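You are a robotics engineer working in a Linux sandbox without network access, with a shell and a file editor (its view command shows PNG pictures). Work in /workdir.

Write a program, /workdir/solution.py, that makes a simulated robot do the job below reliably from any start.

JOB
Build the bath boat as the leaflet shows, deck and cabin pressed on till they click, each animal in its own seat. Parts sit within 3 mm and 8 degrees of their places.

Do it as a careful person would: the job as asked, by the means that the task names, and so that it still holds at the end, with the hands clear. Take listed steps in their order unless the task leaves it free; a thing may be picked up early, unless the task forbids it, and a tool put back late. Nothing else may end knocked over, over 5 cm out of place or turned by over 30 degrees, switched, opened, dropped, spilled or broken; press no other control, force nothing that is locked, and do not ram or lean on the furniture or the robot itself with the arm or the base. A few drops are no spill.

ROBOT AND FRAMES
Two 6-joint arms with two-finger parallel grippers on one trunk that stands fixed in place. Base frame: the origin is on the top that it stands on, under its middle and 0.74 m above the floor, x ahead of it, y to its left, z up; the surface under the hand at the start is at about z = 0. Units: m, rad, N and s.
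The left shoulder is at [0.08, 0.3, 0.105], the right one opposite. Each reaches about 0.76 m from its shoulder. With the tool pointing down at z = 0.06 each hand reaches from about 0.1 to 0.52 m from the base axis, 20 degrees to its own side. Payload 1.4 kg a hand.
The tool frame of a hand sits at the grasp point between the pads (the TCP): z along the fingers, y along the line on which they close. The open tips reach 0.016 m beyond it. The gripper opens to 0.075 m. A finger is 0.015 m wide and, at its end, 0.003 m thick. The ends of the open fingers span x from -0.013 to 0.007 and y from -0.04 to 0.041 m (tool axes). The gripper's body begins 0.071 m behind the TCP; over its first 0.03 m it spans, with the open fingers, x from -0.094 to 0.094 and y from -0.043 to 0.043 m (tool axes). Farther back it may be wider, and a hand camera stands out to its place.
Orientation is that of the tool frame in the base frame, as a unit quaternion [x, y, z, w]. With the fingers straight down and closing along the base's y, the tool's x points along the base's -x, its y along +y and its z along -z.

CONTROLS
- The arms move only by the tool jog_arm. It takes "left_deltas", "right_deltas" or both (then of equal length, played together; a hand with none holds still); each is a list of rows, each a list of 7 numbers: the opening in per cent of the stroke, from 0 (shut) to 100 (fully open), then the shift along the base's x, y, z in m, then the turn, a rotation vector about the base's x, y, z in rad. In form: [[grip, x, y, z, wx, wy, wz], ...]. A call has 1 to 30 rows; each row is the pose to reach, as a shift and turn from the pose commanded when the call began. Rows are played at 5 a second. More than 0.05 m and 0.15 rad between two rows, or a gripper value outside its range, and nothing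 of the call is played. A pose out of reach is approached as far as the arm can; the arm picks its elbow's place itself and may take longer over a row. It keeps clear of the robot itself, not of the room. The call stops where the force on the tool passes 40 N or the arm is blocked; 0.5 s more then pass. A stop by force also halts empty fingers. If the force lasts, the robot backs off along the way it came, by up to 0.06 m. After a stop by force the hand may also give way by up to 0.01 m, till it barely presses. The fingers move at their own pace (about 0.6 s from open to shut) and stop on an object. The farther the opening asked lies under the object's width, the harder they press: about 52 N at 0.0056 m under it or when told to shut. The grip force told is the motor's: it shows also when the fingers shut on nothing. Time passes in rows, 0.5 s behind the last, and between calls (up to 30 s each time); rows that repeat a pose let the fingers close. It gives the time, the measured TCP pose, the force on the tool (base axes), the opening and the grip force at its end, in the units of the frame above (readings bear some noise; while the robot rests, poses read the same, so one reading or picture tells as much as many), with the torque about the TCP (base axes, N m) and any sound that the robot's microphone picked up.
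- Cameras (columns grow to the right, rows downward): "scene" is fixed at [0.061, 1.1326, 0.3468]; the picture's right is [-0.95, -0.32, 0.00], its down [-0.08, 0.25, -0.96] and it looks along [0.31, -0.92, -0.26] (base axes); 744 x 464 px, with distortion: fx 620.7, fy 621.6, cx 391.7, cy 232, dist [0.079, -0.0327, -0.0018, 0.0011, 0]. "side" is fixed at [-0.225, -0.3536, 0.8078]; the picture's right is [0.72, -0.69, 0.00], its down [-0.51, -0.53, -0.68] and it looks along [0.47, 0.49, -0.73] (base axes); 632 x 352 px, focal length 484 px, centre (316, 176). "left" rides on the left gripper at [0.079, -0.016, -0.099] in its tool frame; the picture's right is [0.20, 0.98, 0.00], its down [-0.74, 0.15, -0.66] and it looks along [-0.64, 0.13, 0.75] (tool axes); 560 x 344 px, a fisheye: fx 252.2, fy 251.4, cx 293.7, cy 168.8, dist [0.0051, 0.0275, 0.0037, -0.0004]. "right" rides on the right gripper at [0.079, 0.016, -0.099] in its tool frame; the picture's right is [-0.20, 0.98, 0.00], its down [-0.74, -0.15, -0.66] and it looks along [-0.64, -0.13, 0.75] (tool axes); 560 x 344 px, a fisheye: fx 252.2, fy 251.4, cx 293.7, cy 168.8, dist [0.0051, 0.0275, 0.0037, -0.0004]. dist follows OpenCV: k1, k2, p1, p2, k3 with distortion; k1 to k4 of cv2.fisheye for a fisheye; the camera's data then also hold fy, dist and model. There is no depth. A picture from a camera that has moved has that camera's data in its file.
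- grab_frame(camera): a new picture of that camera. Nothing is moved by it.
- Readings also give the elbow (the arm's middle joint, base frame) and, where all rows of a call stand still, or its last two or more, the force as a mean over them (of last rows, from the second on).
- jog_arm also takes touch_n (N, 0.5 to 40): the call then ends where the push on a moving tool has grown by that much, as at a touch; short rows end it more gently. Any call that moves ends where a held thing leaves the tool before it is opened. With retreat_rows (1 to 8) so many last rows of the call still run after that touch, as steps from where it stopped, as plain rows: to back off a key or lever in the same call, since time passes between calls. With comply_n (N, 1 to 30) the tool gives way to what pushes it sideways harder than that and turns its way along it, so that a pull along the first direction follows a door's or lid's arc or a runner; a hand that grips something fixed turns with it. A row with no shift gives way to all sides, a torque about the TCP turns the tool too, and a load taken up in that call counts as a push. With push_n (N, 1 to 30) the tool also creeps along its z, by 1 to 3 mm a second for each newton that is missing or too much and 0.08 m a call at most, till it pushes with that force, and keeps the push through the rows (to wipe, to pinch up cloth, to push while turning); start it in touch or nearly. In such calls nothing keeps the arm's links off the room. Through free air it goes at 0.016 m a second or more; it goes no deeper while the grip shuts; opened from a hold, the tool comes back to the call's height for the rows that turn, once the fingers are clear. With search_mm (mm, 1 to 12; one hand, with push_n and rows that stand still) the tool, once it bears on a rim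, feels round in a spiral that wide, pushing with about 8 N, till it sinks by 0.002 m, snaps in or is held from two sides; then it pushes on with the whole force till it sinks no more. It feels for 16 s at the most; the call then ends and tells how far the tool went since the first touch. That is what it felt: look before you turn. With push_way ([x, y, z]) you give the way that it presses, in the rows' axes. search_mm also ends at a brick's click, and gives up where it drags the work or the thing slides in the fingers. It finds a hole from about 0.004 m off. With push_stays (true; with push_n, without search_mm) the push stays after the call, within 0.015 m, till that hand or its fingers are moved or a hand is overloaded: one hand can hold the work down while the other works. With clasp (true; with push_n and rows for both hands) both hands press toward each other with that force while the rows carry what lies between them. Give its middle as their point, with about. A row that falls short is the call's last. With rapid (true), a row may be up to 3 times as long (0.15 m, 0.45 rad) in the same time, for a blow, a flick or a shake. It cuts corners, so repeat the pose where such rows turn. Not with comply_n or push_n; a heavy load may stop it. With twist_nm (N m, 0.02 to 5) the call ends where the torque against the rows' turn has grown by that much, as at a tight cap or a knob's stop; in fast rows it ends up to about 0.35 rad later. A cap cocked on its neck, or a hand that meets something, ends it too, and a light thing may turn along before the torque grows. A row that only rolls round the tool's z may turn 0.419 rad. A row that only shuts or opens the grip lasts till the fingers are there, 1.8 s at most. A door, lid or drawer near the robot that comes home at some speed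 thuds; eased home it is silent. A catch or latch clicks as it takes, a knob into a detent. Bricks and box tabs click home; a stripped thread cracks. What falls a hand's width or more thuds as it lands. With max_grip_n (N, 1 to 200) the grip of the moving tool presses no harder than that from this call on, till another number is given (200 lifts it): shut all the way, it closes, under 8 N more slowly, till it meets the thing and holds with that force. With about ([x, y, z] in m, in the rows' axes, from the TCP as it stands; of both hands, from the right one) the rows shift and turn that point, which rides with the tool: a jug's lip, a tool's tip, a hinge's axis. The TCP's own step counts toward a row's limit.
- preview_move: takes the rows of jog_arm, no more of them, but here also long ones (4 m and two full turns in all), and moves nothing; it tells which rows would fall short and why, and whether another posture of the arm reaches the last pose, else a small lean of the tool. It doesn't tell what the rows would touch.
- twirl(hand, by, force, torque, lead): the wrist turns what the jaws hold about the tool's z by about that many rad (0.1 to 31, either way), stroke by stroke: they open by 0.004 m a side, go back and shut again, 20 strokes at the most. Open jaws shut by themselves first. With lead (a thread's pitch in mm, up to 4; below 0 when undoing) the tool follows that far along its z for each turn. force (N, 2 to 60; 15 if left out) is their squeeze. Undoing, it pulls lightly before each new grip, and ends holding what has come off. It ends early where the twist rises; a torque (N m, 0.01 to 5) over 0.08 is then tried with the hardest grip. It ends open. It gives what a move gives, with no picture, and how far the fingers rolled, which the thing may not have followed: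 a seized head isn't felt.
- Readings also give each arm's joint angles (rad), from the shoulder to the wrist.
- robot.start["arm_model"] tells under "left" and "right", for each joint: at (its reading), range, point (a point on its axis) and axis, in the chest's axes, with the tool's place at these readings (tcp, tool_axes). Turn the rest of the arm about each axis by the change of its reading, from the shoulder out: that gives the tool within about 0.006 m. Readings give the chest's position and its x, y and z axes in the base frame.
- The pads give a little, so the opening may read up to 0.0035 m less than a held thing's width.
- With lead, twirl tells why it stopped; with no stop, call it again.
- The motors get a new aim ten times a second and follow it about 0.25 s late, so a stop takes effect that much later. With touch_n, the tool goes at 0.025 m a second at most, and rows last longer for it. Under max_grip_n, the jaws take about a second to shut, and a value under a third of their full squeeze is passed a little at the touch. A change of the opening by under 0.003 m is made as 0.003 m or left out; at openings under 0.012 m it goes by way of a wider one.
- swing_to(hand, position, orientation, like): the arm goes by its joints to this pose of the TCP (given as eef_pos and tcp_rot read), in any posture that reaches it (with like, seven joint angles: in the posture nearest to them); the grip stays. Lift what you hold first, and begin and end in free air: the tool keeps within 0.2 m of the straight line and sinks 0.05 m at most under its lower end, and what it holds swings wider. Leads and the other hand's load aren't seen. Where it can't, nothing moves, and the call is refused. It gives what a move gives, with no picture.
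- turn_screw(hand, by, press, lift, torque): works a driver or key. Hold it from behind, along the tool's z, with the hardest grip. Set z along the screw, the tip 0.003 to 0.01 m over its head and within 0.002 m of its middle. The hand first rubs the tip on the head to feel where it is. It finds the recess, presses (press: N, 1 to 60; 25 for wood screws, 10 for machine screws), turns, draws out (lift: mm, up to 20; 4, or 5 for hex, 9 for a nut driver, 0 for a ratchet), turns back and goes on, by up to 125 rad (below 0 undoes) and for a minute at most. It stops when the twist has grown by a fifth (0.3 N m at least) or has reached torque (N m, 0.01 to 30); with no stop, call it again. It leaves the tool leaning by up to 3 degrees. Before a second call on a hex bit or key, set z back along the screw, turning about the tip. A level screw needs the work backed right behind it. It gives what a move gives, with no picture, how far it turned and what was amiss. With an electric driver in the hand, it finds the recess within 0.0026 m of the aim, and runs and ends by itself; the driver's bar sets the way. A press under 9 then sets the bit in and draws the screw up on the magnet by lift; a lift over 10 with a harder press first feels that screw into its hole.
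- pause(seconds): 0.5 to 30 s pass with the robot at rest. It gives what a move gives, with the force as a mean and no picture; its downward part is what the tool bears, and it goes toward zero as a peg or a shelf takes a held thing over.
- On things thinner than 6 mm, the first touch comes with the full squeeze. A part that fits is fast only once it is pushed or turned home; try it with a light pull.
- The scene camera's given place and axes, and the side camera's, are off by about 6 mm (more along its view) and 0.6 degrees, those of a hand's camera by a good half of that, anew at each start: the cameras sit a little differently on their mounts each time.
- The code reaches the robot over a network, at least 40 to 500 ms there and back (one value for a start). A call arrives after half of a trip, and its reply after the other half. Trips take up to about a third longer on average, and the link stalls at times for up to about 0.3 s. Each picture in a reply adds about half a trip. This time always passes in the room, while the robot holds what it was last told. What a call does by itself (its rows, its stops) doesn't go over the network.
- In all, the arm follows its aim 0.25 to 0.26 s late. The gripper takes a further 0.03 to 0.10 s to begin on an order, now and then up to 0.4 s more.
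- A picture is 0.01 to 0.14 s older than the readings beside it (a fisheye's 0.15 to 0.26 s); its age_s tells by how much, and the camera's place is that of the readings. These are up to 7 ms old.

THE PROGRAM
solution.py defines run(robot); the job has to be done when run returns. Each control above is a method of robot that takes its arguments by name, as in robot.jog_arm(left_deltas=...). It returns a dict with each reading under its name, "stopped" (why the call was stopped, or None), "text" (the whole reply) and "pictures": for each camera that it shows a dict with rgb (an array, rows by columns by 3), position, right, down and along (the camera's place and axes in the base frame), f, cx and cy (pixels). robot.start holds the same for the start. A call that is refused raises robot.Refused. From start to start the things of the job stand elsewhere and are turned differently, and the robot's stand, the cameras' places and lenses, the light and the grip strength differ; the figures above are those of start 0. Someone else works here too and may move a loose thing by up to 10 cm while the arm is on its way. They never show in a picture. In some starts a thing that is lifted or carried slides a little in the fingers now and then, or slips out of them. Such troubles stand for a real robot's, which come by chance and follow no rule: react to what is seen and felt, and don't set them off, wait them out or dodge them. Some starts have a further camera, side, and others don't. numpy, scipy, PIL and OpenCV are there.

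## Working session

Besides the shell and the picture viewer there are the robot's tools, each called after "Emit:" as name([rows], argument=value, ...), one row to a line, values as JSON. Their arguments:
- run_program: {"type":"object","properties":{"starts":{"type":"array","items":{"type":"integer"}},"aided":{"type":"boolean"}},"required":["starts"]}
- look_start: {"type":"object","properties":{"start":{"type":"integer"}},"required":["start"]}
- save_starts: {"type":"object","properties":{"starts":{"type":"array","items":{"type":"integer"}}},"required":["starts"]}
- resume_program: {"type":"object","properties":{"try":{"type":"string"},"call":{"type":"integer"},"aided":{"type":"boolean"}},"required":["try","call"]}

Start 0 reads:
time_s: 0.0
left_eef_pos: [0.3979, 0.2941, 0.1156]
left_tcp_rot: [-0.003, 1.0, -0.006, -0.006]
left_wrist_force: [0.2, -0.5, 0.0]
left_wrist_torque: [-0.05, -0.03, -0.01]
left_width: 0.0751
left_grip_force: 0.1
left_joint angles: [0.009, 0.442, 0.0, 1.323, 1.389, 1.559, 0.014]
left_elbow: [0.1929, 0.2991, 0.344]
right_eef_pos: [0.3979, -0.2948, 0.1221]
right_tcp_rot: [0.003, 1.0, 0.005, -0.01]
right_wrist_force: [0.0, 0.1, -0.7]
right_wrist_torque: [0.01, 0.0, 0.01]
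right_width: 0.0751
right_grip_force: 0.0
right_joint angles: [0.009, 0.452, 0.0, 1.283, 1.428, 1.56, 0.014]
right_elbow: [0.1949, -0.299, 0.343]
chest position: [-0.0, -0.0001, 0.105]
chest axes: [[1.0, 0.0, 0.0], [0.0, 1.0, 0.0], [0.0, 0.0, 1.0]]
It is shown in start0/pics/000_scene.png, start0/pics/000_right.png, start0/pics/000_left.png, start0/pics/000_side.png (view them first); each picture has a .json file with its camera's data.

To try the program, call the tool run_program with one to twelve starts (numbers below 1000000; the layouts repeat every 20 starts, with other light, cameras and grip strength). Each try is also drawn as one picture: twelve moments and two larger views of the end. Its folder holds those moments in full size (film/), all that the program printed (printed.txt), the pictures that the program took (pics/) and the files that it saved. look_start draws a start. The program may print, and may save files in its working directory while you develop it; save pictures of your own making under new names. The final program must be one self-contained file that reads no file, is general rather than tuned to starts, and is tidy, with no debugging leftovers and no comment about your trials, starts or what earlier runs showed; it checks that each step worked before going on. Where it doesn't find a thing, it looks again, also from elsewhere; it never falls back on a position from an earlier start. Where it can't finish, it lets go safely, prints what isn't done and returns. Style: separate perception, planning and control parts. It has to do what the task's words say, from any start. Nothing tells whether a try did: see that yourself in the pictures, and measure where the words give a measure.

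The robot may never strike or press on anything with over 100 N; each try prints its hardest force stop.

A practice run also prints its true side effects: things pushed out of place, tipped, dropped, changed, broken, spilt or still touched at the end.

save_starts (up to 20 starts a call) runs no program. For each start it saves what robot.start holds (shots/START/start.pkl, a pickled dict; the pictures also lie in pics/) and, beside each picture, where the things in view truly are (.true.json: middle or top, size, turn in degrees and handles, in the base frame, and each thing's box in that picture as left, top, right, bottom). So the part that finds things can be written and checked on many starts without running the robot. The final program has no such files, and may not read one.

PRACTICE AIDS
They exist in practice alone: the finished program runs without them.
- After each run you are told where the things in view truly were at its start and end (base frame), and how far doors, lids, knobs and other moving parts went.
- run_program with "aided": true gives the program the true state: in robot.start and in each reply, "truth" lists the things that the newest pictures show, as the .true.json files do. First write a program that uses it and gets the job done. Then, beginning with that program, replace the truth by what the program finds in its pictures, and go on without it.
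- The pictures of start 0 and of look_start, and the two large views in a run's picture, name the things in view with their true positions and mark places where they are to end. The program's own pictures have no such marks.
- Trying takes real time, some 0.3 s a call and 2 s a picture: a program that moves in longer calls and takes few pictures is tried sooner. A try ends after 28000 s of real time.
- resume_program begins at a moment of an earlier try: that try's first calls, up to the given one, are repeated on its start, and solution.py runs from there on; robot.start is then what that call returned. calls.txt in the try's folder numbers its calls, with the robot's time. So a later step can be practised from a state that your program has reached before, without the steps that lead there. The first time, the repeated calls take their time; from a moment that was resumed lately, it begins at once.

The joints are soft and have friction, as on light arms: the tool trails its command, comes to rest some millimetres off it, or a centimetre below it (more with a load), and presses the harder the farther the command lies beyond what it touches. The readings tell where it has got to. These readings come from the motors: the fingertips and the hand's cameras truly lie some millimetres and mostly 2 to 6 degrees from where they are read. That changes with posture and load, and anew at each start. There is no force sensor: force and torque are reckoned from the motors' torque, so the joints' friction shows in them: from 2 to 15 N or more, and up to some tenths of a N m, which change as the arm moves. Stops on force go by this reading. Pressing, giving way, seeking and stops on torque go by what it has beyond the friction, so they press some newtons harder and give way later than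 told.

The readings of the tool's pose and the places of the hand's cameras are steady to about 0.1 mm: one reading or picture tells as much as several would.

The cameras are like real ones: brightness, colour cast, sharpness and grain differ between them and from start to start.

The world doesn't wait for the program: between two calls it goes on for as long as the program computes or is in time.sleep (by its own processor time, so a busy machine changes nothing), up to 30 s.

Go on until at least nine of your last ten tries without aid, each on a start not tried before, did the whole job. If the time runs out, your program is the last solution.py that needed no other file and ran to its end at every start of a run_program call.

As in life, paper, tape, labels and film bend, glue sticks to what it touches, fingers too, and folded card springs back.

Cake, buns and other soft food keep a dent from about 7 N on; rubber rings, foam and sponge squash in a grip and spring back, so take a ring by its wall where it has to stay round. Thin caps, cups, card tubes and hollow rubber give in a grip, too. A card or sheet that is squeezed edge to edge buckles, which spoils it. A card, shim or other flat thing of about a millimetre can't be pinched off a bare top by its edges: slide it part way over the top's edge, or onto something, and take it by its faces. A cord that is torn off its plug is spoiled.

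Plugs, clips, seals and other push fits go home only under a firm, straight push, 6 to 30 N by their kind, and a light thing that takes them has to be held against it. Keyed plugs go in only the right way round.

```bash
cd /workdir; ls -laR . | head -50; cat start0/pics/*.json; nproc; free -g; python3 -c "import cv2, scipy, numpy; print(cv2.__version__, scipy.__version__, numpy.__version__)"; pip list 2>/dev/null
```

```text
.:
total 16
drwxr-xr-x  4 agent agent 4096 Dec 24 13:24 .
drwxr-xr-x 22 root  root  4096 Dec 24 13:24 ..
drwxr-xr-x  2 agent agent 4096 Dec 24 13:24 pics
drwxr-xr-x  3 agent agent 4096 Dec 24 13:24 start0

./pics:
total 8
drwxr-xr-x 2 agent agent 4096 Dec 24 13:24 .
drwxr-xr-x 4 agent agent 4096 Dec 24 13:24 ..

./start0:
total 12
drwxr-xr-x 3 agent agent 4096 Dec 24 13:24 .
drwxr-xr-x 4 agent agent 4096 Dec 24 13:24 ..
drwxr-xr-x 2 agent agent 4096 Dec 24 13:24 pics

./start0/pics:
total 1336
drwxr-xr-x 2 agent agent   4096 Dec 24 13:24 .
drwxr-xr-x 3 agent agent   4096 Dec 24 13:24 ..
-rw-r--r-- 1 agent agent    273 Jan  1  1970 000_left.json
-rw-r--r-- 1 agent agent 287933 Jan  1  1970 000_left.png
-rw-r--r-- 1 agent agent    275 Jan  1  1970 000_right.json
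-rw-r--r-- 1 agent agent 247903 Jan  1  1970 000_right.png
-rw-r--r-- 1 agent agent    276 Jan  1  1970 000_scene.json
-rw-r--r-- 1 agent agent 427637 Jan  1  1970 000_scene.png
-rw-r--r-- 1 agent agent    199 Jan  1  1970 000_side.json
-rw-r--r-- 1 agent agent 370803 Jan  1  1970 000_side.png
{"position": [0.3201, 0.2786, 0.2155], "right": [-0.207, 0.9783, -0.0078], "down": [0.7469, 0.1631, 0.6447], "along": [0.632, 0.1276, -0.7645], "f": 252.2, "cx": 293.7, "cy": 168.8, "fy": 251.4, "dist": [0.0051, 0.0275, 0.0037, -0.0004], "model": "fisheye", "age_s": 0.192}{"position": [0.3218, -0.2787, 0.2237], "right": [0.2092, 0.9779, 0.0061], "down": [0.7523, -0.165, 0.6378], "along": [0.6248, -0.1288, -0.7702], "f": 252.2, "cx": 293.7, "cy": 168.8, "fy": 251.4, "dist": [0.0051, 0.0275, 0.0037, -0.0004], "model": "fisheye", "age_s": 0.212}{"position": [0.061, 1.1326, 0.3468], "right": [-0.9486, -0.3166, 0.0], "down": [-0.0833, 0.2496, -0.9648], "along": [0.3054, -0.9151, -0.2631], "f": 620.7, "cx": 391.7, "cy": 232.0, "fy": 621.6, "dist": [0.079, -0.0327, -0.0018, 0.0011, 0], "model": "radial", "age_s": 0.061}{"position": [-0.225, -0.3536, 0.8078], "right": [0.7203, -0.6936, 0.0], "down": [-0.5059, -0.5254, -0.6841], "along": [0.4745, 0.4928, -0.7294], "f": 483.6, "cx": 316.0, "cy": 176.0, "age_s": 0.087}2
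               total        used        free      shared  buff/cache   available
Mem:               3           0           3           0           0           3
Swap:              0           0           0
4.12.0 1.16.1 2.3.5
```

View /workdir/start0/pics/000_scene.png

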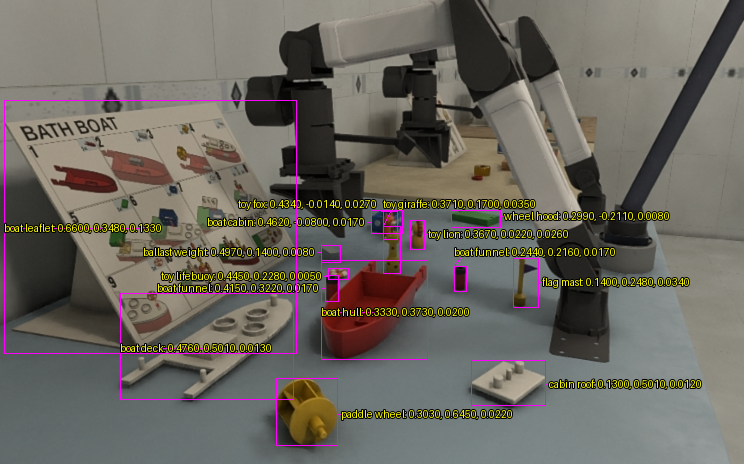

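View /workdir/start0/pics/000_right.png

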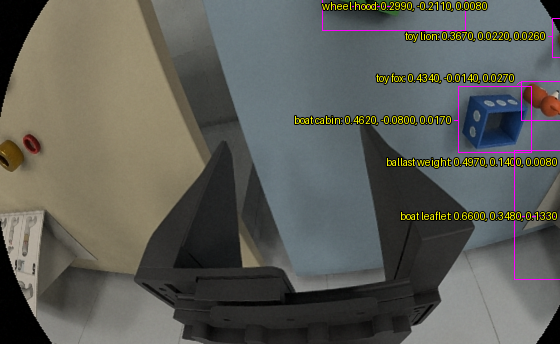

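View /workdir/start0/pics/000_left.png

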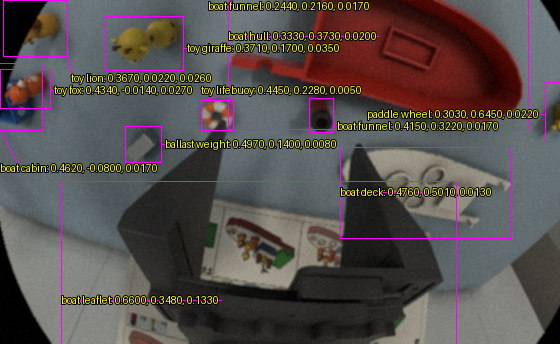

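View /workdir/start0/pics/000_side.png

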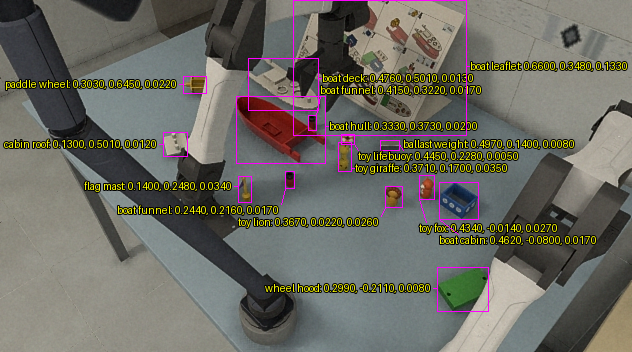

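Emit:
save_starts(starts=[0,1,2,3,4,5,6,7,8,9,10,11,12,13,14,15,16,17,18,19])

```text
shots/0: start.pkl, pics/000_scene.true.json, pics/000_right.true.json, pics/000_left.true.json, pics/000_side.true.json
shots/1: start.pkl, pics/000_scene.true.json, pics/000_right.true.json, pics/000_left.true.json, pics/000_side.true.json
shots/2: start.pkl, pics/000_scene.true.json, pics/000_right.true.json, pics/000_left.true.json, pics/000_side.true.json
shots/3: start.pkl, pics/000_scene.true.json, pics/000_right.true.json, pics/000_left.true.json, pics/000_side.true.json
shots/4: start.pkl, pics/000_scene.true.json, pics/000_right.true.json, pics/000_left.true.json, pics/000_side.true.json
shots/5: start.pkl, pics/000_scene.true.json, pics/000_right.true.json, pics/000_left.true.json, pics/000_side.true.json
shots/6: start.pkl, pics/000_scene.true.json, pics/000_right.true.json, pics/000_left.true.json, pics/000_side.true.json
shots/7: start.pkl, pics/000_scene.true.json, pics/000_right.true.json, pics/000_left.true.json, pics/000_side.true.json
shots/8: start.pkl, pics/000_scene.true.json, pics/000_right.true.json, pics/000_left.true.json, pics/000_side.true.json
shots/9: start.pkl, pics/000_scene.true.json, pics/000_right.true.json, pics/000_left.true.json, pics/000_side.true.json
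shots/10: start.pkl, pics/000_scene.true.json, pics/000_right.true.json, pics/000_left.true.json, pics/000_side.true.json
shots/11: start.pkl, pics/000_scene.true.json, pics/000_right.true.json, pics/000_left.true.json, pics/000_side.true.json
shots/12: start.pkl, pics/000_scene.true.json, pics/000_right.true.json, pics/000_left.true.json, pics/000_side.true.json
shots/13: start.pkl, pics/000_scene.true.json, pics/000_right.true.json, pics/000_left.true.json, pics/000_side.true.json
shots/14: start.pkl, pics/000_scene.true.json, pics/000_right.true.json, pics/000_left.true.json, pics/000_side.true.json
shots/15: start.pkl, pics/000_scene.true.json, pics/000_right.true.json, pics/000_left.true.json, pics/000_side.true.json
shots/16: start.pkl, pics/000_scene.true.json, pics/000_right.true.json, pics/000_left.true.json, pics/000_side.true.json
shots/17: start.pkl, pics/000_scene.true.json, pics/000_right.true.json, pics/000_left.true.json, pics/000_side.true.json
shots/18: start.pkl, pics/000_scene.true.json, pics/000_right.true.json, pics/000_left.true.json, pics/000_side.true.json
shots/19: start.pkl, pics/000_scene.true.json, pics/000_right.true.json, pics/000_left.true.json, pics/000_side.true.json
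```

```bash
cd /workdir; python3 - <<'E'
import pickle,json,glob
import importlib.metadata as m
print(sorted(d.metadata['Name'] for d in m.distributions()))
s=pickle.load(open('shots/0/start.pkl','rb'))
for k,v in s.items():
    if k=='pictures': print(k,{a:list(b.keys()) for a,b in v.items()})
    else: print(k,v)
for i in range(20):
    s=pickle.load(open(f'shots/{i}/start.pkl','rb'))
    print('=====',i,s['left_eef_pos'],s['right_eef_pos'],s['chest position'])
    for c,p in s['pictures'].items():
        print(c,p['rgb'].shape,p['position'],p['along'],p['f'],p.get('model'))
E
```

```text
['PyOpenGL', 'absl-py', 'etils', 'fsspec', 'glfw', 'importlib_resources', 'mujoco', 'numpy', 'opencv-python-headless', 'pillow', 'scipy', 'typing_extensions', 'zipp']
stopped None
text time_s: 0.0
left_eef_pos: [0.3979, 0.2941, 0.1156]
left_tcp_rot: [-0.003, 1.0, -0.006, -0.006]
left_wrist_force: [0.2, -0.5, 0.0]
left_wrist_torque: [-0.05, -0.03, -0.01]
left_width: 0.0751
left_grip_force: 0.1
left_joint angles: [0.009, 0.442, 0.0, 1.323, 1.389, 1.559, 0.014]
left_elbow: [0.1929, 0.2991, 0.344]
right_eef_pos: [0.3979, -0.2948, 0.1221]
right_tcp_rot: [0.003, 1.0, 0.005, -0.01]
right_wrist_force: [0.0, 0.1, -0.7]
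right_wrist_torque: [0.01, 0.0, 0.01]
right_width: 0.0751
right_grip_force: 0.0
right_joint angles: [0.009, 0.452, 0.0, 1.283, 1.428, 1.56, 0.014]
right_elbow: [0.1949, -0.299, 0.343]
chest position: [-0.0, -0.0001, 0.105]
chest axes: [[1.0, 0.0, 0.0], [0.0, 1.0, 0.0], [0.0, 0.0, 1.0]]
time_s 0.0
left_eef_pos [0.3979, 0.2941, 0.1156]
left_tcp_rot [-0.003, 1.0, -0.006, -0.006]
left_wrist_force [0.2, -0.5, 0.0]
left_wrist_torque [-0.05, -0.03, -0.01]
left_width 0.0751
left_grip_force 0.1
left_joint angles [0.009, 0.442, 0.0, 1.323, 1.389, 1.559, 0.014]
left_elbow [0.1929, 0.2991, 0.344]
right_eef_pos [0.3979, -0.2948, 0.1221]
right_tcp_rot [0.003, 1.0, 0.005, -0.01]
right_wrist_force [0.0, 0.1, -0.7]
right_wrist_torque [0.01, 0.0, 0.01]
right_width 0.0751
right_grip_force 0.0
right_joint angles [0.009, 0.452, 0.0, 1.283, 1.428, 1.56, 0.014]
right_elbow [0.1949, -0.299, 0.343]
chest position [-0.0, -0.0001, 0.105]
chest axes [[1.0, 0.0, 0.0], [0.0, 1.0, 0.0], [0.0, 0.0, 1.0]]
pictures {'scene': ['position', 'right', 'down', 'along', 'f', 'cx', 'cy', 'fy', 'dist', 'model', 'age_s', 'rgb'], 'right': ['position', 'right', 'down', 'along', 'f', 'cx', 'cy', 'fy', 'dist', 'model', 'age_s', 'rgb'], 'left': ['position', 'right', 'down', 'along', 'f', 'cx', 'cy', 'fy', 'dist', 'model', 'age_s', 'rgb'], 'side': ['position', 'right', 'down', 'along', 'f', 'cx', 'cy', 'age_s', 'rgb']}
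arm_model {'left': {'at': [0.0096, 0.44157, 0.0, 1.32279, 1.38911, 1.55858, 0.01449], 'range': [[-2.58309, 3.01942], [-1.53589, 2.05949], [0.0, 0.0], [0.03491, 3.05433], [-1.53589, 1.53589], [0.03491, 3.10669], [-2.05949, 2.05949]], 'point': [[0.06, 0.3, -0.0409], [0.08, 0.2998, 0.0], [0.08, 0.2998, 0.0], [0.1928, 0.2987, 0.2387], [0.4448, 0.2963, 0.2505], [0.4834, 0.296, 0.176], [0.4435, 0.2959, 0.1412]], 'axis': [[0.0, 0.0, -1.0], [0.0096, 1.0, 0.0], [0.0, 0.0, 0.0], [0.0096, 1.0, 0.0], [0.0096, 1.0, 0.0], [0.9999, -0.0096, -0.0118], [0.0119, 0.0121, 0.9999]], 'slides': [False, False, False, False, False, False, False], 'tcp': [0.3979, 0.2941, 0.0107], 'tool_axes': [[-0.9999, -0.0049, 0.0119], [-0.0051, 0.9999, -0.012], [-0.0119, -0.0121, -0.9999]]}, 'right': {'at': [0.0082, 0.45221, 0.0, 1.28334, 1.42698, 1.56067, 0.01361], 'range': [[-2.58309, 3.01942], [-1.53589, 2.05949], [0.0, 0.0], [0.03491, 3.05433], [-1.53589, 1.53589], [0.03491, 3.10669], [-2.05949, 2.05949]], 'point': [[0.06, -0.3, -0.0409], [0.08, -0.2998, 0.0], [0.08, -0.2998, 0.0], [0.1953, -0.2989, 0.2375], [0.4469, -0.2968, 0.2565], [0.4848, -0.2965, 0.1817], [0.4446, -0.2965, 0.1473]], 'axis': [[0.0, 0.0, 1.0], [-0.0083, 1.0, 0.0], [0.0, 0.0, 0.0], [-0.0083, 1.0, 0.0], [-0.0083, 1.0, 0.0], [-0.9997, -0.0083, 0.0209], [-0.021, 0.01, -0.9997]], 'slides': [False, False, False, False, False, False, False], 'tcp': [0.3978, -0.2949, 0.0172], 'tool_axes': [[-0.9998, 0.0053, 0.021], [0.0055, 0.9999, 0.0099], [-0.021, 0.01, -0.9997]]}}
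===== 0 [0.3979, 0.2941, 0.1156] [0.3979, -0.2948, 0.1221] [-0.0, -0.0001, 0.105]
scene (464, 744, 3) [0.061  1.1326 0.3468] [ 0.3054 -0.9151 -0.2631] 620.7 radial
right (344, 560, 3) [ 0.3218 -0.2787  0.2237] [ 0.6248 -0.1288 -0.7702] 252.2 fisheye
left (344, 560, 3) [0.3201 0.2786 0.2155] [ 0.632   0.1276 -0.7645] 252.2 fisheye
side (352, 632, 3) [-0.225  -0.3536  0.8078] [ 0.4745  0.4928 -0.7294] 483.6 None
===== 1 [0.3061, 0.2949, 0.1263] [0.398, -0.2951, 0.1219] [0.0001, -0.0001, 0.1051]
scene (464, 744, 3) [ 0.7599 -0.8704  0.3155] [-0.4275  0.8611 -0.2754] 629.4 radial
right (344, 560, 3) [ 0.3215 -0.2788  0.2235] [ 0.6274 -0.1279 -0.7681] 252.2 fisheye
left (344, 560, 3) [0.2277 0.2793 0.2255] [ 0.6394  0.1274 -0.7583] 252.2 fisheye
side (352, 632, 3) [-0.2572  0.1494  0.7396] [ 0.7035 -0.2396 -0.6691] 441.4 None
===== 2 [0.3975, 0.294, 0.1157] [0.3979, -0.295, 0.123] [-0.0001, 0.0001, 0.1052]
scene (464, 744, 3) [-0.7893 -0.0419  0.6473] [ 0.9071  0.089  -0.4114] 629.4 radial
right (344, 560, 3) [ 0.3201 -0.2797  0.2245] [ 0.627  -0.1276 -0.7685] 252.2 fisheye
left (344, 560, 3) [0.3197 0.2784 0.2156] [ 0.6324  0.1264 -0.7642] 252.2 fisheye
side (352, 632, 3) [ 0.0366 -0.6528  1.0835] [ 0.1918  0.5627 -0.8041] 483.6 None
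===== 3 [0.3977, 0.2944, 0.1071] [0.3058, -0.2954, 0.1274] [0.0, -0.0001, 0.1052]
scene (464, 744, 3) [-0.5596 -0.1473  0.3327] [ 0.953   0.1572 -0.2589] 629.4 radial
right (344, 560, 3) [ 0.2288 -0.2801  0.2291] [ 0.6224 -0.129  -0.772 ] 252.2 fisheye
left (344, 560, 3) [0.3199 0.2788 0.2069] [ 0.6322  0.1267 -0.7643] 252.2 fisheye
side (352, 632, 3) [-0.1956 -0.3079  0.8363] [ 0.4313  0.4301 -0.7931] 386.7 None
===== 4 [0.3974, 0.2951, 0.1167] [0.306, -0.2948, 0.1247] [-0.0, 0.0003, 0.1052]
scene (464, 744, 3) [-0.3992 -0.2816  0.396 ] [ 0.8372  0.4374 -0.3283] 599.8 radial
right (344, 560, 3) [ 0.228  -0.2789  0.226 ] [ 0.6304 -0.1269 -0.7659] 252.2 fisheye
left (344, 560, 3) [0.3199 0.2793 0.2167] [ 0.6327  0.1298 -0.7634] 252.2 fisheye
side (352, 632, 3) [-0.887  -0.2933  1.162 ] [ 0.7387  0.2145 -0.639 ] 483.6 None
===== 5 [0.3981, 0.294, 0.1176] [0.3056, -0.2946, 0.1246] [0.0001, -0.0001, 0.105]
scene (464, 744, 3) [-0.9262 -0.0105  0.5183] [ 0.9493  0.096  -0.2993] 629.4 radial
right (344, 560, 3) [ 0.2283 -0.2783  0.2259] [ 0.6311 -0.128  -0.7651] 252.2 fisheye
left (344, 560, 3) [0.3201 0.2782 0.2171] [ 0.6369  0.1265 -0.7605] 252.2 fisheye
side (352, 632, 3) [0.605  1.2661 0.8078] [-0.1683 -0.8376 -0.5197] 483.6 None
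===== 6 [0.3978, 0.2943, 0.1186] [0.3065, -0.2946, 0.1257] [-0.0002, 0.0, 0.1049]
scene (464, 744, 3) [-1.1738  0.1273  0.6731] [ 0.9435 -0.0402 -0.3288] 629.4 radial
right (344, 560, 3) [ 0.2289 -0.2789  0.2263] [ 0.6344 -0.1256 -0.7628] 252.2 fisheye
left (344, 560, 3) [0.3197 0.2784 0.2183] [ 0.6354  0.129  -0.7613] 252.2 fisheye
side (352, 632, 3) [-0.2001 -0.1732  0.7713] [ 0.5974  0.2541 -0.7606] 456.5 None
===== 7 [0.3974, 0.2944, 0.1171] [0.3068, -0.2946, 0.1249] [-0.0, 0.0, 0.105]
scene (464, 744, 3) [-0.5467 -0.2453  0.4314] [ 0.8682  0.3029 -0.3929] 524.1 radial
right (344, 560, 3) [ 0.2295 -0.2795  0.2259] [ 0.6337 -0.1257 -0.7633] 252.2 fisheye
left (344, 560, 3) [0.3198 0.2787 0.2168] [ 0.6333  0.1296 -0.763 ] 252.2 fisheye
side (352, 632, 3) [0.7991 0.3272 0.9625] [-0.4119 -0.2073 -0.8873] 378.3 None
===== 8 [0.3981, 0.2942, 0.1167] [0.3068, -0.2951, 0.1257] [-0.0, -0.0, 0.1052]
scene (464, 744, 3) [0.5559 1.4428 0.4265] [-0.1267 -0.9593 -0.2523] 629.4 radial
right (344, 560, 3) [ 0.228  -0.2797  0.2266] [ 0.6351 -0.1279 -0.7618] 252.2 fisheye
left (344, 560, 3) [0.3199 0.2787 0.2164] [ 0.6338  0.1276 -0.7629] 252.2 fisheye
side (352, 632, 3) [-0.5714  0.0524  1.0826] [ 0.6688  0.0425 -0.7422] 483.6 None
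===== 9 [0.3986, 0.2942, 0.1168] [0.2991, -0.2426, 0.125] [-0.0002, 0.0001, 0.1049]
scene (464, 744, 3) [1.5281 0.6108 0.6223] [-0.7998 -0.4593 -0.3866] 629.4 radial
right (344, 560, 3) [ 0.222  -0.2279  0.226 ] [ 0.6304 -0.1229 -0.7665] 252.2 fisheye
left (344, 560, 3) [0.3206 0.2785 0.2168] [ 0.6342  0.1297 -0.7622] 252.2 fisheye
side (352, 632, 3) [0.9276 0.4566 0.9071] [-0.457  -0.4334 -0.7767] 430.7 None
===== 10 [0.3975, 0.2939, 0.1144] [0.1867, -0.6295, 0.1173] [0.0, 0.0, 0.105]
scene (464, 744, 3) [-0.3601 -0.9229  0.4629] [ 0.6994  0.5979 -0.3916] 629.4 radial
right (344, 560, 3) [ 0.1093 -0.6122  0.2178] [ 0.6337 -0.1466 -0.7596] 252.2 fisheye
left (344, 560, 3) [0.3198 0.2785 0.2142] [ 0.6336  0.1263 -0.7633] 252.2 fisheye
side (352, 632, 3) [-0.2131  0.8043  0.8922] [ 0.3648 -0.736  -0.5704] 483.6 None
===== 11 [0.3982, 0.2944, 0.1185] [0.3057, -0.295, 0.1257] [-0.0001, 0.0, 0.1052]
scene (464, 744, 3) [-0.513  -0.1355  0.4239] [ 0.8777  0.2832 -0.3865] 580.3 radial
right (344, 560, 3) [ 0.2275 -0.2793  0.2265] [ 0.6329 -0.1278 -0.7637] 252.2 fisheye
left (344, 560, 3) [0.3203 0.2788 0.218 ] [ 0.6357  0.126  -0.7616] 252.2 fisheye
side (352, 632, 3) [1.419  0.8632 1.2176] [-0.6368 -0.3992 -0.6597] 483.6 None
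===== 12 [0.3975, 0.2947, 0.1232] [0.3066, -0.2952, 0.1267] [0.0001, 0.0002, 0.105]
scene (464, 744, 3) [1.1964 0.6366 0.4371] [-0.8204 -0.4463 -0.3575] 628.1 radial
right (344, 560, 3) [ 0.2275 -0.2794  0.2269] [ 0.64  -0.126 -0.758] 252.2 fisheye
left (344, 560, 3) [0.3196 0.2792 0.2231] [ 0.6332  0.1269 -0.7635] 252.2 fisheye
side (352, 632, 3) [-0.3463  0.055   1.2362] [ 0.5231  0.0251 -0.8519] 483.6 None
===== 13 [0.3976, 0.2944, 0.1125] [0.3989, -0.2956, 0.1223] [-0.0001, -0.0001, 0.105]
scene (464, 744, 3) [-0.2276  1.3475  0.4999] [ 0.4247 -0.8494 -0.3134] 629.4 radial
right (344, 560, 3) [ 0.3222 -0.2794  0.2234] [ 0.6311 -0.1306 -0.7646] 252.2 fisheye
left (344, 560, 3) [0.32   0.279  0.2119] [ 0.634   0.1266 -0.7628] 252.2 fisheye
side (352, 632, 3) [ 0.414  -0.3527  0.9642] [-0.1743  0.4545 -0.8735] 438.4 None
===== 14 [0.3975, 0.2942, 0.1146] [0.3982, -0.2944, 0.1218] [-0.0, 0.0001, 0.1048]
scene (464, 744, 3) [-0.2457 -0.4716  0.5589] [ 0.6445  0.6069 -0.4651] 629.4 radial
right (344, 560, 3) [ 0.3208 -0.2788  0.2236] [ 0.6258 -0.1253 -0.7699] 252.2 fisheye
left (344, 560, 3) [0.3196 0.2787 0.2144] [ 0.6322  0.1297 -0.7638] 252.2 fisheye
side (352, 632, 3) [-0.0277  0.9194  1.2667] [ 0.2328 -0.4577 -0.8581] 445.3 None
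===== 15 [0.3979, 0.294, 0.1147] [0.398, -0.2939, 0.1222] [-0.0, 0.0, 0.105]
scene (464, 744, 3) [-0.697   1.5528  0.48  ] [ 0.6216 -0.7539 -0.2127] 629.4 radial
right (344, 560, 3) [ 0.3215 -0.2784  0.2237] [ 0.6265 -0.1265 -0.7691] 252.2 fisheye
left (344, 560, 3) [0.3201 0.2788 0.2145] [ 0.6329  0.1257 -0.7639] 252.2 fisheye
side (352, 632, 3) [-0.3053  0.7547  0.7086] [ 0.5754 -0.5441 -0.6107] 457.2 None
===== 16 [0.3974, 0.2943, 0.1071] [0.3066, -0.2947, 0.1244] [-0.0, 0.0, 0.1049]
scene (464, 744, 3) [-0.4274 -0.2011  0.5679] [ 0.757   0.3612 -0.5446] 597.1 radial
right (344, 560, 3) [ 0.2285 -0.2792  0.2254] [ 0.6322 -0.1263 -0.7644] 252.2 fisheye
left (344, 560, 3) [0.3199 0.2787 0.2073] [ 0.6329  0.1272 -0.7637] 252.2 fisheye
side (352, 632, 3) [0.8993 1.6341 1.0834] [-0.3056 -0.7744 -0.554 ] 483.6 None
===== 17 [0.3983, 0.2938, 0.1111] [0.3057, -0.2952, 0.1252] [-0.0002, -0.0001, 0.1049]
scene (464, 744, 3) [-0.5512 -0.1877  0.3867] [ 0.9244  0.2582 -0.2807] 629.4 radial
right (344, 560, 3) [ 0.2278 -0.2793  0.2264] [ 0.6303 -0.1304 -0.7653] 252.2 fisheye
left (344, 560, 3) [0.3206 0.2786 0.2107] [ 0.6339  0.1239 -0.7635] 252.2 fisheye
side (352, 632, 3) [-0.2166 -0.063   0.943 ] [ 0.4936  0.1611 -0.8546] 414.8 None
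===== 18 [0.3973, 0.2946, 0.1075] [0.3972, -0.2947, 0.1326] [-0.0001, -0.0, 0.1049]
scene (464, 744, 3) [-0.6614 -0.6948  0.6079] [ 0.7198  0.5979 -0.3529] 629.4 radial
right (344, 560, 3) [ 0.3165 -0.2793  0.2316] [ 0.6503 -0.1291 -0.7486] 252.2 fisheye
left (344, 560, 3) [0.3216 0.2797 0.205 ] [ 0.6324  0.1271 -0.7641] 252.2 fisheye
side (352, 632, 3) [-0.6634 -0.8105  1.268 ] [ 0.5335  0.5167 -0.6696] 483.6 None
===== 19 [0.3977, 0.2948, 0.1148] [0.3982, -0.2946, 0.1222] [-0.0002, -0.0001, 0.1051]
scene (464, 744, 3) [-0.3709  1.1996  0.4538] [ 0.515  -0.8114 -0.2765] 629.4 radial
right (344, 560, 3) [ 0.3209 -0.2785  0.2238] [ 0.6265 -0.1284 -0.7688] 252.2 fisheye
left (344, 560, 3) [0.3199 0.2791 0.2145] [ 0.634   0.1293 -0.7624] 252.2 fisheye
side (352, 632, 3) [ 0.6669 -0.2924  0.9319] [-0.3771  0.3297 -0.8655] 399.1 None
```

```bash
cd /workdir; mkdir -p dev/v; python3 - <<'E'
import pickle,json,glob,cv2,numpy as np
for cam in ['scene','side']:
  for g in range(0,20,10):
    ims=[]
    for i in range(g,g+10):
        im=cv2.imread(f'shots/{i}/pics/000_{cam}.png')
        im=cv2.resize(im,(620,380))
        cv2.putText(im,str(i),(5,25),0,0.8,(0,255,255),2)
        ims.append(im)
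    ims+= [np.zeros_like(ims[0])]*2
    cv2.imwrite(f'dev/v/{cam}{g}.png',np.vstack([np.hstack(ims[k:k+3]) for k in range(0,12,3)]))
allt={}
for i in range(20):
    T={}
    for f in glob.glob(f'shots/{i}/pics/*.true.json'):
        for t in json.load(open(f))['things']:
            T[(t['name'],tuple(t['centre']))]=t
    print('==',i,len(T))
    print('; '.join(f"{t['name'].split()[-1]} {t['centre'][0]:.2f},{t['centre'][1]:.2f} y{t['yaw']:.0f}"+(f" TILT{t['tilt']}" if t['tilt'] else '') for k,t in sorted(T.items())))
    for k,t in T.items(): allt.setdefault(t['name'],set()).add((tuple(t['size']),tuple(t['foot_top_z'])))
for k,v in allt.items(): print(k,v)
E
```

```text
== 0 15
weight 0.50,0.14 y137; cabin 0.46,-0.08 y89; deck 0.48,0.50 y-92; funnel 0.24,0.22 y137; funnel 0.41,0.32 y-146; hull 0.33,0.37 y91; leaflet 0.66,0.35 y-90; roof 0.13,0.50 y-113; mast 0.14,0.25 y21; wheel 0.30,0.65 y-134; fox 0.43,-0.01 y153; giraffe 0.37,0.17 y-10; lifebuoy 0.45,0.23 y14; lion 0.37,0.02 y24; hood 0.30,-0.21 y70
== 1 15
weight 0.53,-0.09 y-106; cabin 0.48,-0.43 y-104; deck 0.28,0.12 y-44; funnel 0.54,-0.20 y84; funnel 0.70,-0.12 y-94; hull 0.33,-0.11 y-45; leaflet 0.56,0.09 y-46; roof 0.12,-0.17 y108; mast 0.24,-0.14 y-120; wheel 0.11,-0.05 y-33; fox 0.30,-0.28 y-2; giraffe 0.43,-0.09 y112; lifebuoy 0.19,-0.23 y129; lion 0.61,-0.29 y-46; hood 0.51,-0.29 y61
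== 2 15
weight 0.41,-0.23 y57; cabin 0.44,-0.06 y83; deck 0.63,0.15 y-134; funnel 0.26,0.24 y-4; funnel 0.33,-0.26 y-159; hull 0.40,0.11 y-137; leaflet 0.66,-0.08 y-133; roof 0.34,0.41 y22; mast 0.34,0.20 y-164; wheel 0.55,0.27 y-70; fox 0.19,0.15 y176; giraffe 0.21,-0.00 y135; lifebuoy 0.38,0.34 y139; lion 0.17,0.10 y-119; hood 0.17,-0.09 y-40
== 3 15
weight 0.34,-0.01 y22; cabin 0.12,0.10 y1; deck 0.61,0.21 y-135; funnel 0.42,0.03 y15; funnel 0.46,0.01 y-88; hull 0.39,0.16 y-135; leaflet 0.60,-0.03 y-135; roof 0.30,0.27 y108; mast 0.22,0.11 y-112; wheel 0.41,0.34 y143; fox 0.23,0.23 y-176; giraffe 0.29,-0.16 y-113; lifebuoy 0.59,0.39 y-26; lion 0.03,-0.16 y-112; hood 0.22,-0.04 y22
== 4 15
weight 0.25,0.25 y-139; cabin 0.29,-0.06 y-153; deck 0.61,0.21 y-135; funnel 0.10,-0.12 y48; funnel 0.26,0.19 y62; hull 0.38,0.14 y-131; leaflet 0.61,-0.02 y-135; roof 0.34,0.40 y134; mast 0.45,0.31 y-141; wheel 0.54,0.39 y-84; fox 0.26,-0.13 y-19; giraffe 0.09,0.11 y62; lifebuoy 0.37,0.32 y106; lion 0.31,-0.20 y-113; hood 0.20,0.03 y59
== 5 15
weight 0.30,-0.12 y-96; cabin 0.17,-0.05 y11; deck 0.59,0.36 y-16; funnel 0.23,0.04 y-17; funnel 0.39,0.24 y62; hull 0.26,0.15 y-43; leaflet 0.62,-0.03 y-132; roof 0.51,0.17 y121; mast 0.03,-0.14 y25; wheel 0.27,0.49 y-116; fox 0.09,-0.02 y84; giraffe 0.47,0.08 y178; lifebuoy 0.35,0.20 y97; lion 0.41,0.19 y104; hood 0.17,-0.19 y-44
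== 6 15
weight 0.38,-0.08 y61; cabin 0.14,0.13 y173; deck 0.61,0.14 y-135; funnel 0.25,-0.24 y-51; funnel 0.36,-0.16 y-152; hull 0.39,0.10 y-132; leaflet 0.59,-0.12 y-137; roof 0.58,0.43 y-65; mast 0.46,-0.01 y168; wheel 0.58,0.28 y-117; fox 0.40,-0.28 y40; giraffe 0.32,-0.25 y-78; lifebuoy 0.28,-0.10 y58; lion 0.29,0.14 y68; hood 0.17,-0.06 y144
== 7 15
weight 0.40,-0.04 y-52; cabin -0.08,-0.11 y-170; deck 0.56,0.07 y-139; funnel 0.09,0.03 y-87; funnel 0.50,0.18 y159; hull 0.38,0.07 y-136; leaflet 0.60,-0.14 y-136; roof 0.59,0.37 y-179; mast 0.15,-0.11 y-50; wheel 0.25,0.12 y145; fox 0.08,-0.04 y-71; giraffe 0.14,0.23 y-152; lifebuoy 0.49,0.32 y135; lion 0.21,-0.07 y-69; hood 0.32,-0.14 y-139
== 8 15
weight 0.28,-0.08 y-34; cabin 0.06,0.09 y119; deck 0.46,0.45 y134; funnel 0.20,0.28 y58; funnel 0.23,-0.17 y-70; hull 0.37,0.14 y-135; leaflet 0.59,-0.02 y-142; roof 0.74,0.32 y-93; mast 0.29,0.21 y174; wheel 0.30,0.39 y-130; fox 0.17,-0.02 y-146; giraffe 0.19,0.06 y-28; lifebuoy 0.24,-0.00 y135; lion 0.06,-0.08 y105; hood 0.21,0.15 y43
== 9 15
weight 0.14,-0.24 y-133; cabin 0.26,-0.02 y-158; deck 0.68,-0.19 y179; funnel 0.35,-0.21 y43; funnel 0.42,-0.19 y170; hull 0.49,-0.07 y-180; leaflet 0.45,-0.36 y-179; roof 0.73,0.13 y-20; mast 0.43,0.09 y118; wheel 0.69,-0.04 y100; fox 0.22,0.10 y58; giraffe 0.01,-0.14 y111; lifebuoy 0.53,0.02 y24; lion 0.38,0.13 y147; hood 0.26,-0.18 y-90
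== 10 14
weight 0.31,-0.72 y-179; cabin 0.40,-0.52 y-100; deck 0.37,0.04 y-9; funnel 0.22,-0.51 y41; funnel 0.35,-0.58 y-11; hull 0.29,-0.28 y-3; roof 0.24,0.18 y-173; mast 0.47,-0.65 y-174; wheel 0.36,-0.16 y138; fox 0.23,-0.46 y-38; giraffe 0.38,-0.69 y125; lifebuoy 0.39,-0.38 y121; lion 0.24,-0.64 y-33; hood 0.50,-0.58 y101
== 11 15
weight 0.17,-0.11 y-130; cabin 0.32,0.11 y170; deck 0.53,0.16 y-139; funnel 0.37,-0.17 y-35; funnel 0.38,0.17 y106; hull 0.36,0.37 y-47; leaflet 0.60,-0.03 y-135; roof 0.51,0.48 y-46; mast 0.44,-0.28 y117; wheel 0.64,0.41 y57; fox 0.32,-0.11 y-162; giraffe 0.03,-0.17 y131; lifebuoy 0.22,0.27 y116; lion 0.23,-0.07 y39; hood 0.15,-0.23 y-142
== 12 15
weight 0.27,0.01 y-16; cabin 0.42,-0.05 y-17; deck 0.62,0.15 y-135; funnel 0.20,0.08 y-178; funnel 0.31,0.12 y164; hull 0.44,0.13 y-139; leaflet 0.57,-0.16 y-136; roof 0.59,0.53 y151; mast 0.27,0.23 y-125; wheel 0.45,0.42 y-164; fox 0.10,0.18 y-81; giraffe 0.34,0.25 y27; lifebuoy 0.40,0.29 y132; lion 0.33,-0.31 y-170; hood 0.27,-0.17 y-57
== 13 15
weight 0.28,0.32 y-125; cabin 0.33,0.05 y99; deck 0.48,0.47 y-89; funnel 0.43,0.12 y81; funnel 0.45,0.08 y-169; hull 0.37,0.29 y-90; leaflet 0.66,0.27 y-88; roof 0.29,0.64 y140; mast 0.46,0.20 y-58; wheel 0.32,0.52 y-106; fox 0.30,0.12 y39; giraffe 0.20,0.06 y45; lifebuoy 0.22,0.40 y-35; lion 0.50,-0.01 y169; hood 0.28,-0.20 y-27
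== 14 15
weight 0.45,0.21 y38; cabin 0.50,-0.10 y-77; deck 0.37,0.54 y-24; funnel 0.21,0.17 y62; funnel 0.60,0.01 y-3; hull 0.32,0.27 y-81; leaflet 0.65,0.26 y-94; roof 0.17,0.53 y4; mast 0.21,-0.12 y22; wheel 0.28,0.71 y-63; fox 0.41,0.07 y-26; giraffe 0.46,0.03 y-162; lifebuoy 0.28,0.08 y-27; lion 0.43,0.31 y-104; hood 0.31,-0.06 y-119
== 15 15
weight 0.33,-0.22 y139; cabin 0.53,-0.27 y40; deck 0.48,0.51 y-172; funnel 0.34,0.19 y-129; funnel 0.45,0.22 y97; hull 0.24,0.21 y-100; leaflet 0.62,0.11 y-89; roof 0.23,0.54 y49; mast 0.37,-0.34 y-11; wheel 0.09,0.13 y31; fox 0.10,-0.06 y-67; giraffe 0.20,0.02 y124; lifebuoy 0.12,0.45 y115; lion 0.24,-0.16 y98; hood 0.41,-0.04 y-97
== 16 15
weight 0.21,0.17 y166; cabin 0.33,-0.09 y152; deck 0.59,0.19 y-140; funnel 0.24,-0.01 y-32; funnel 0.35,-0.28 y-27; hull 0.29,0.32 y129; leaflet 0.60,-0.05 y-135; roof 0.66,0.58 y95; mast 0.04,-0.09 y33; wheel 0.51,0.38 y-24; fox 0.16,0.23 y142; giraffe 0.31,0.05 y58; lifebuoy 0.57,0.33 y13; lion 0.43,0.05 y106; hood 0.15,-0.15 y-58
== 17 15
weight 0.10,-0.20 y-145; cabin 0.34,-0.14 y62; deck 0.66,0.17 y-133; funnel 0.21,-0.14 y64; funnel 0.26,-0.17 y89; hull 0.43,0.12 y-135; leaflet 0.61,-0.11 y-135; roof 0.57,0.31 y52; mast 0.42,0.23 y-63; wheel 0.46,-0.01 y92; fox 0.41,-0.10 y-78; giraffe 0.16,-0.08 y44; lifebuoy 0.38,0.31 y-131; lion 0.07,-0.07 y134; hood 0.27,0.13 y168
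== 18 15
weight 0.30,-0.04 y45; cabin 0.42,-0.19 y-48; deck 0.35,0.44 y-24; funnel 0.19,0.05 y-128; funnel 0.43,0.10 y149; hull 0.32,0.15 y-91; leaflet 0.61,0.12 y-91; roof 0.32,0.63 y154; mast 0.42,-0.02 y-107; wheel 0.15,0.15 y-24; fox 0.11,-0.04 y-49; giraffe 0.15,-0.13 y144; lifebuoy 0.15,0.58 y36; lion 0.47,0.20 y-146; hood 0.26,-0.27 y-89
== 19 15
weight 0.43,-0.20 y45; cabin 0.22,0.08 y105; deck 0.49,0.38 y-90; funnel 0.23,0.19 y52; funnel 0.52,-0.11 y-35; hull 0.37,0.18 y-90; leaflet 0.65,0.19 y-89; roof 0.31,0.43 y-30; mast 0.48,-0.05 y-58; wheel 0.21,0.26 y73; fox 0.35,0.01 y-49; giraffe 0.51,0.01 y-17; lifebuoy 0.24,0.52 y71; lion 0.58,-0.14 y-97; hood 0.21,-0.20 y144
boat hull {((0.265, 0.092, 0.04), (0.0, 0.04))}
ballast weight {((0.044, 0.018, 0.016), (0.0, 0.016))}
paddle wheel {((0.044, 0.09, 0.044), (0.0, 0.044))}
wheel hood {((0.052, 0.092, 0.016), (0.0, 0.016))}
cabin roof {((0.068, 0.054, 0.024), (0.0, 0.024))}
boat funnel {((0.018, 0.017, 0.034), (0.0, 0.034))}
flag mast {((0.034, 0.017, 0.068), (0.0, 0.068))}
toy lifebuoy {((0.032, 0.03, 0.01), (0.0, 0.01))}
toy lion {((0.024, 0.032, 0.052), (0.0, 0.052))}
toy giraffe {((0.029, 0.024, 0.07), (0.0, 0.07))}
toy fox {((0.03, 0.024, 0.055), (0.0, 0.055))}
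boat deck {((0.266, 0.092, 0.026), (0.0, 0.026))}
boat cabin {((0.06, 0.048, 0.034), (0.0, 0.034))}
boat leaflet {((0.42, 0.193, 0.265), (0.0, 0.265))}
```

View /workdir/dev/v/scene0.png

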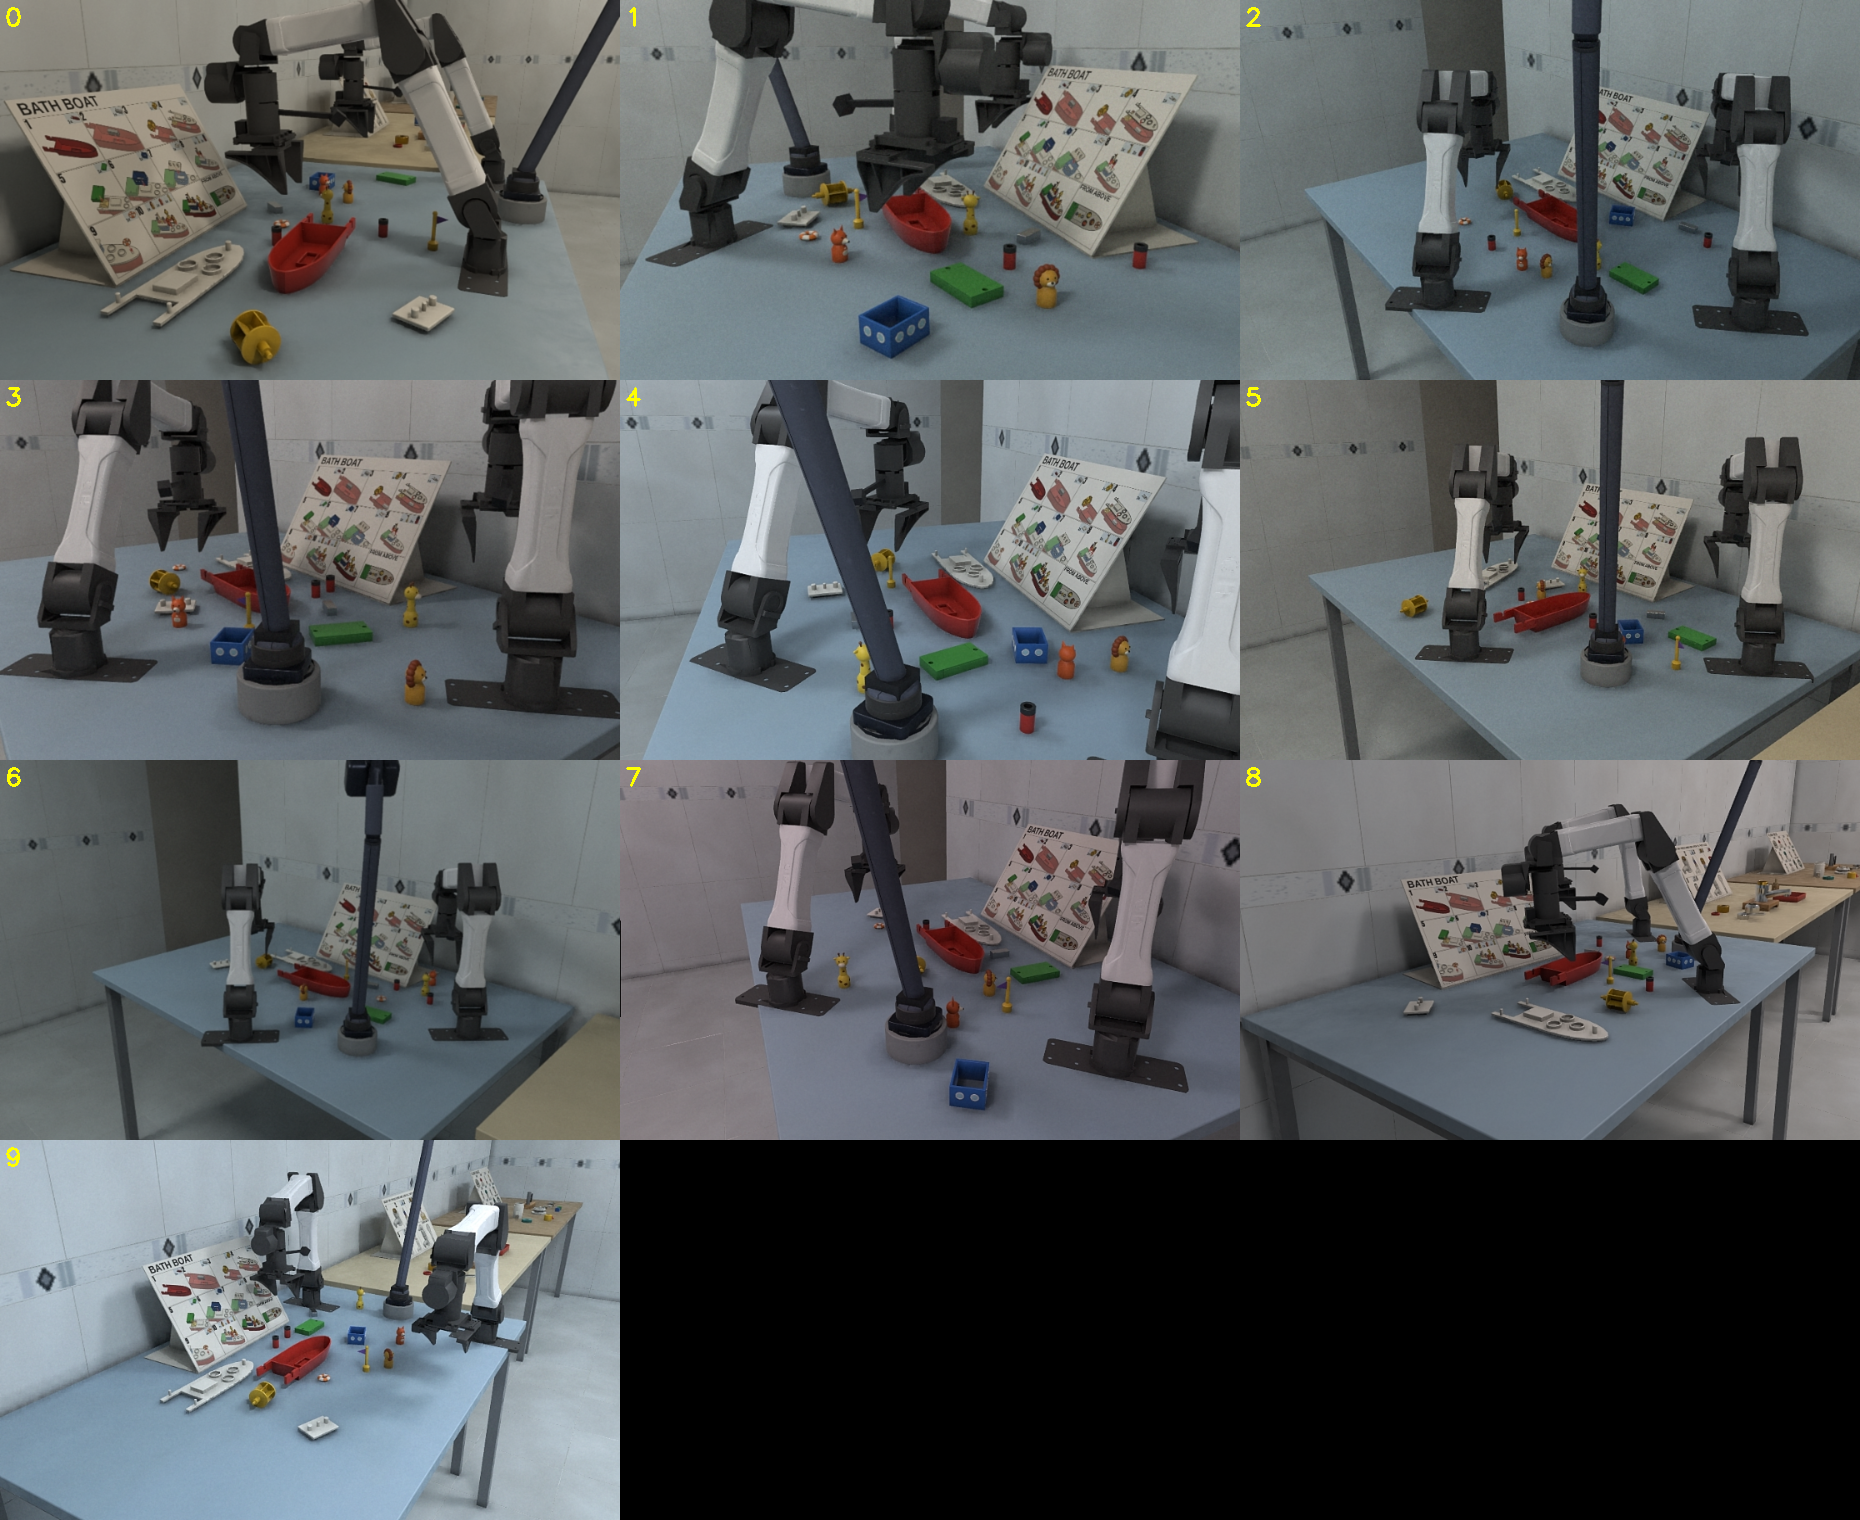

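```bash
cd /workdir; python3 - <<'E'
import cv2
im=cv2.imread('shots/1/pics/000_scene.png')
cv2.imwrite('dev/v/a.png',cv2.resize(im,None,fx=2.5,fy=2.5,interpolation=cv2.INTER_CUBIC))
E
```

```text
(no output)
```

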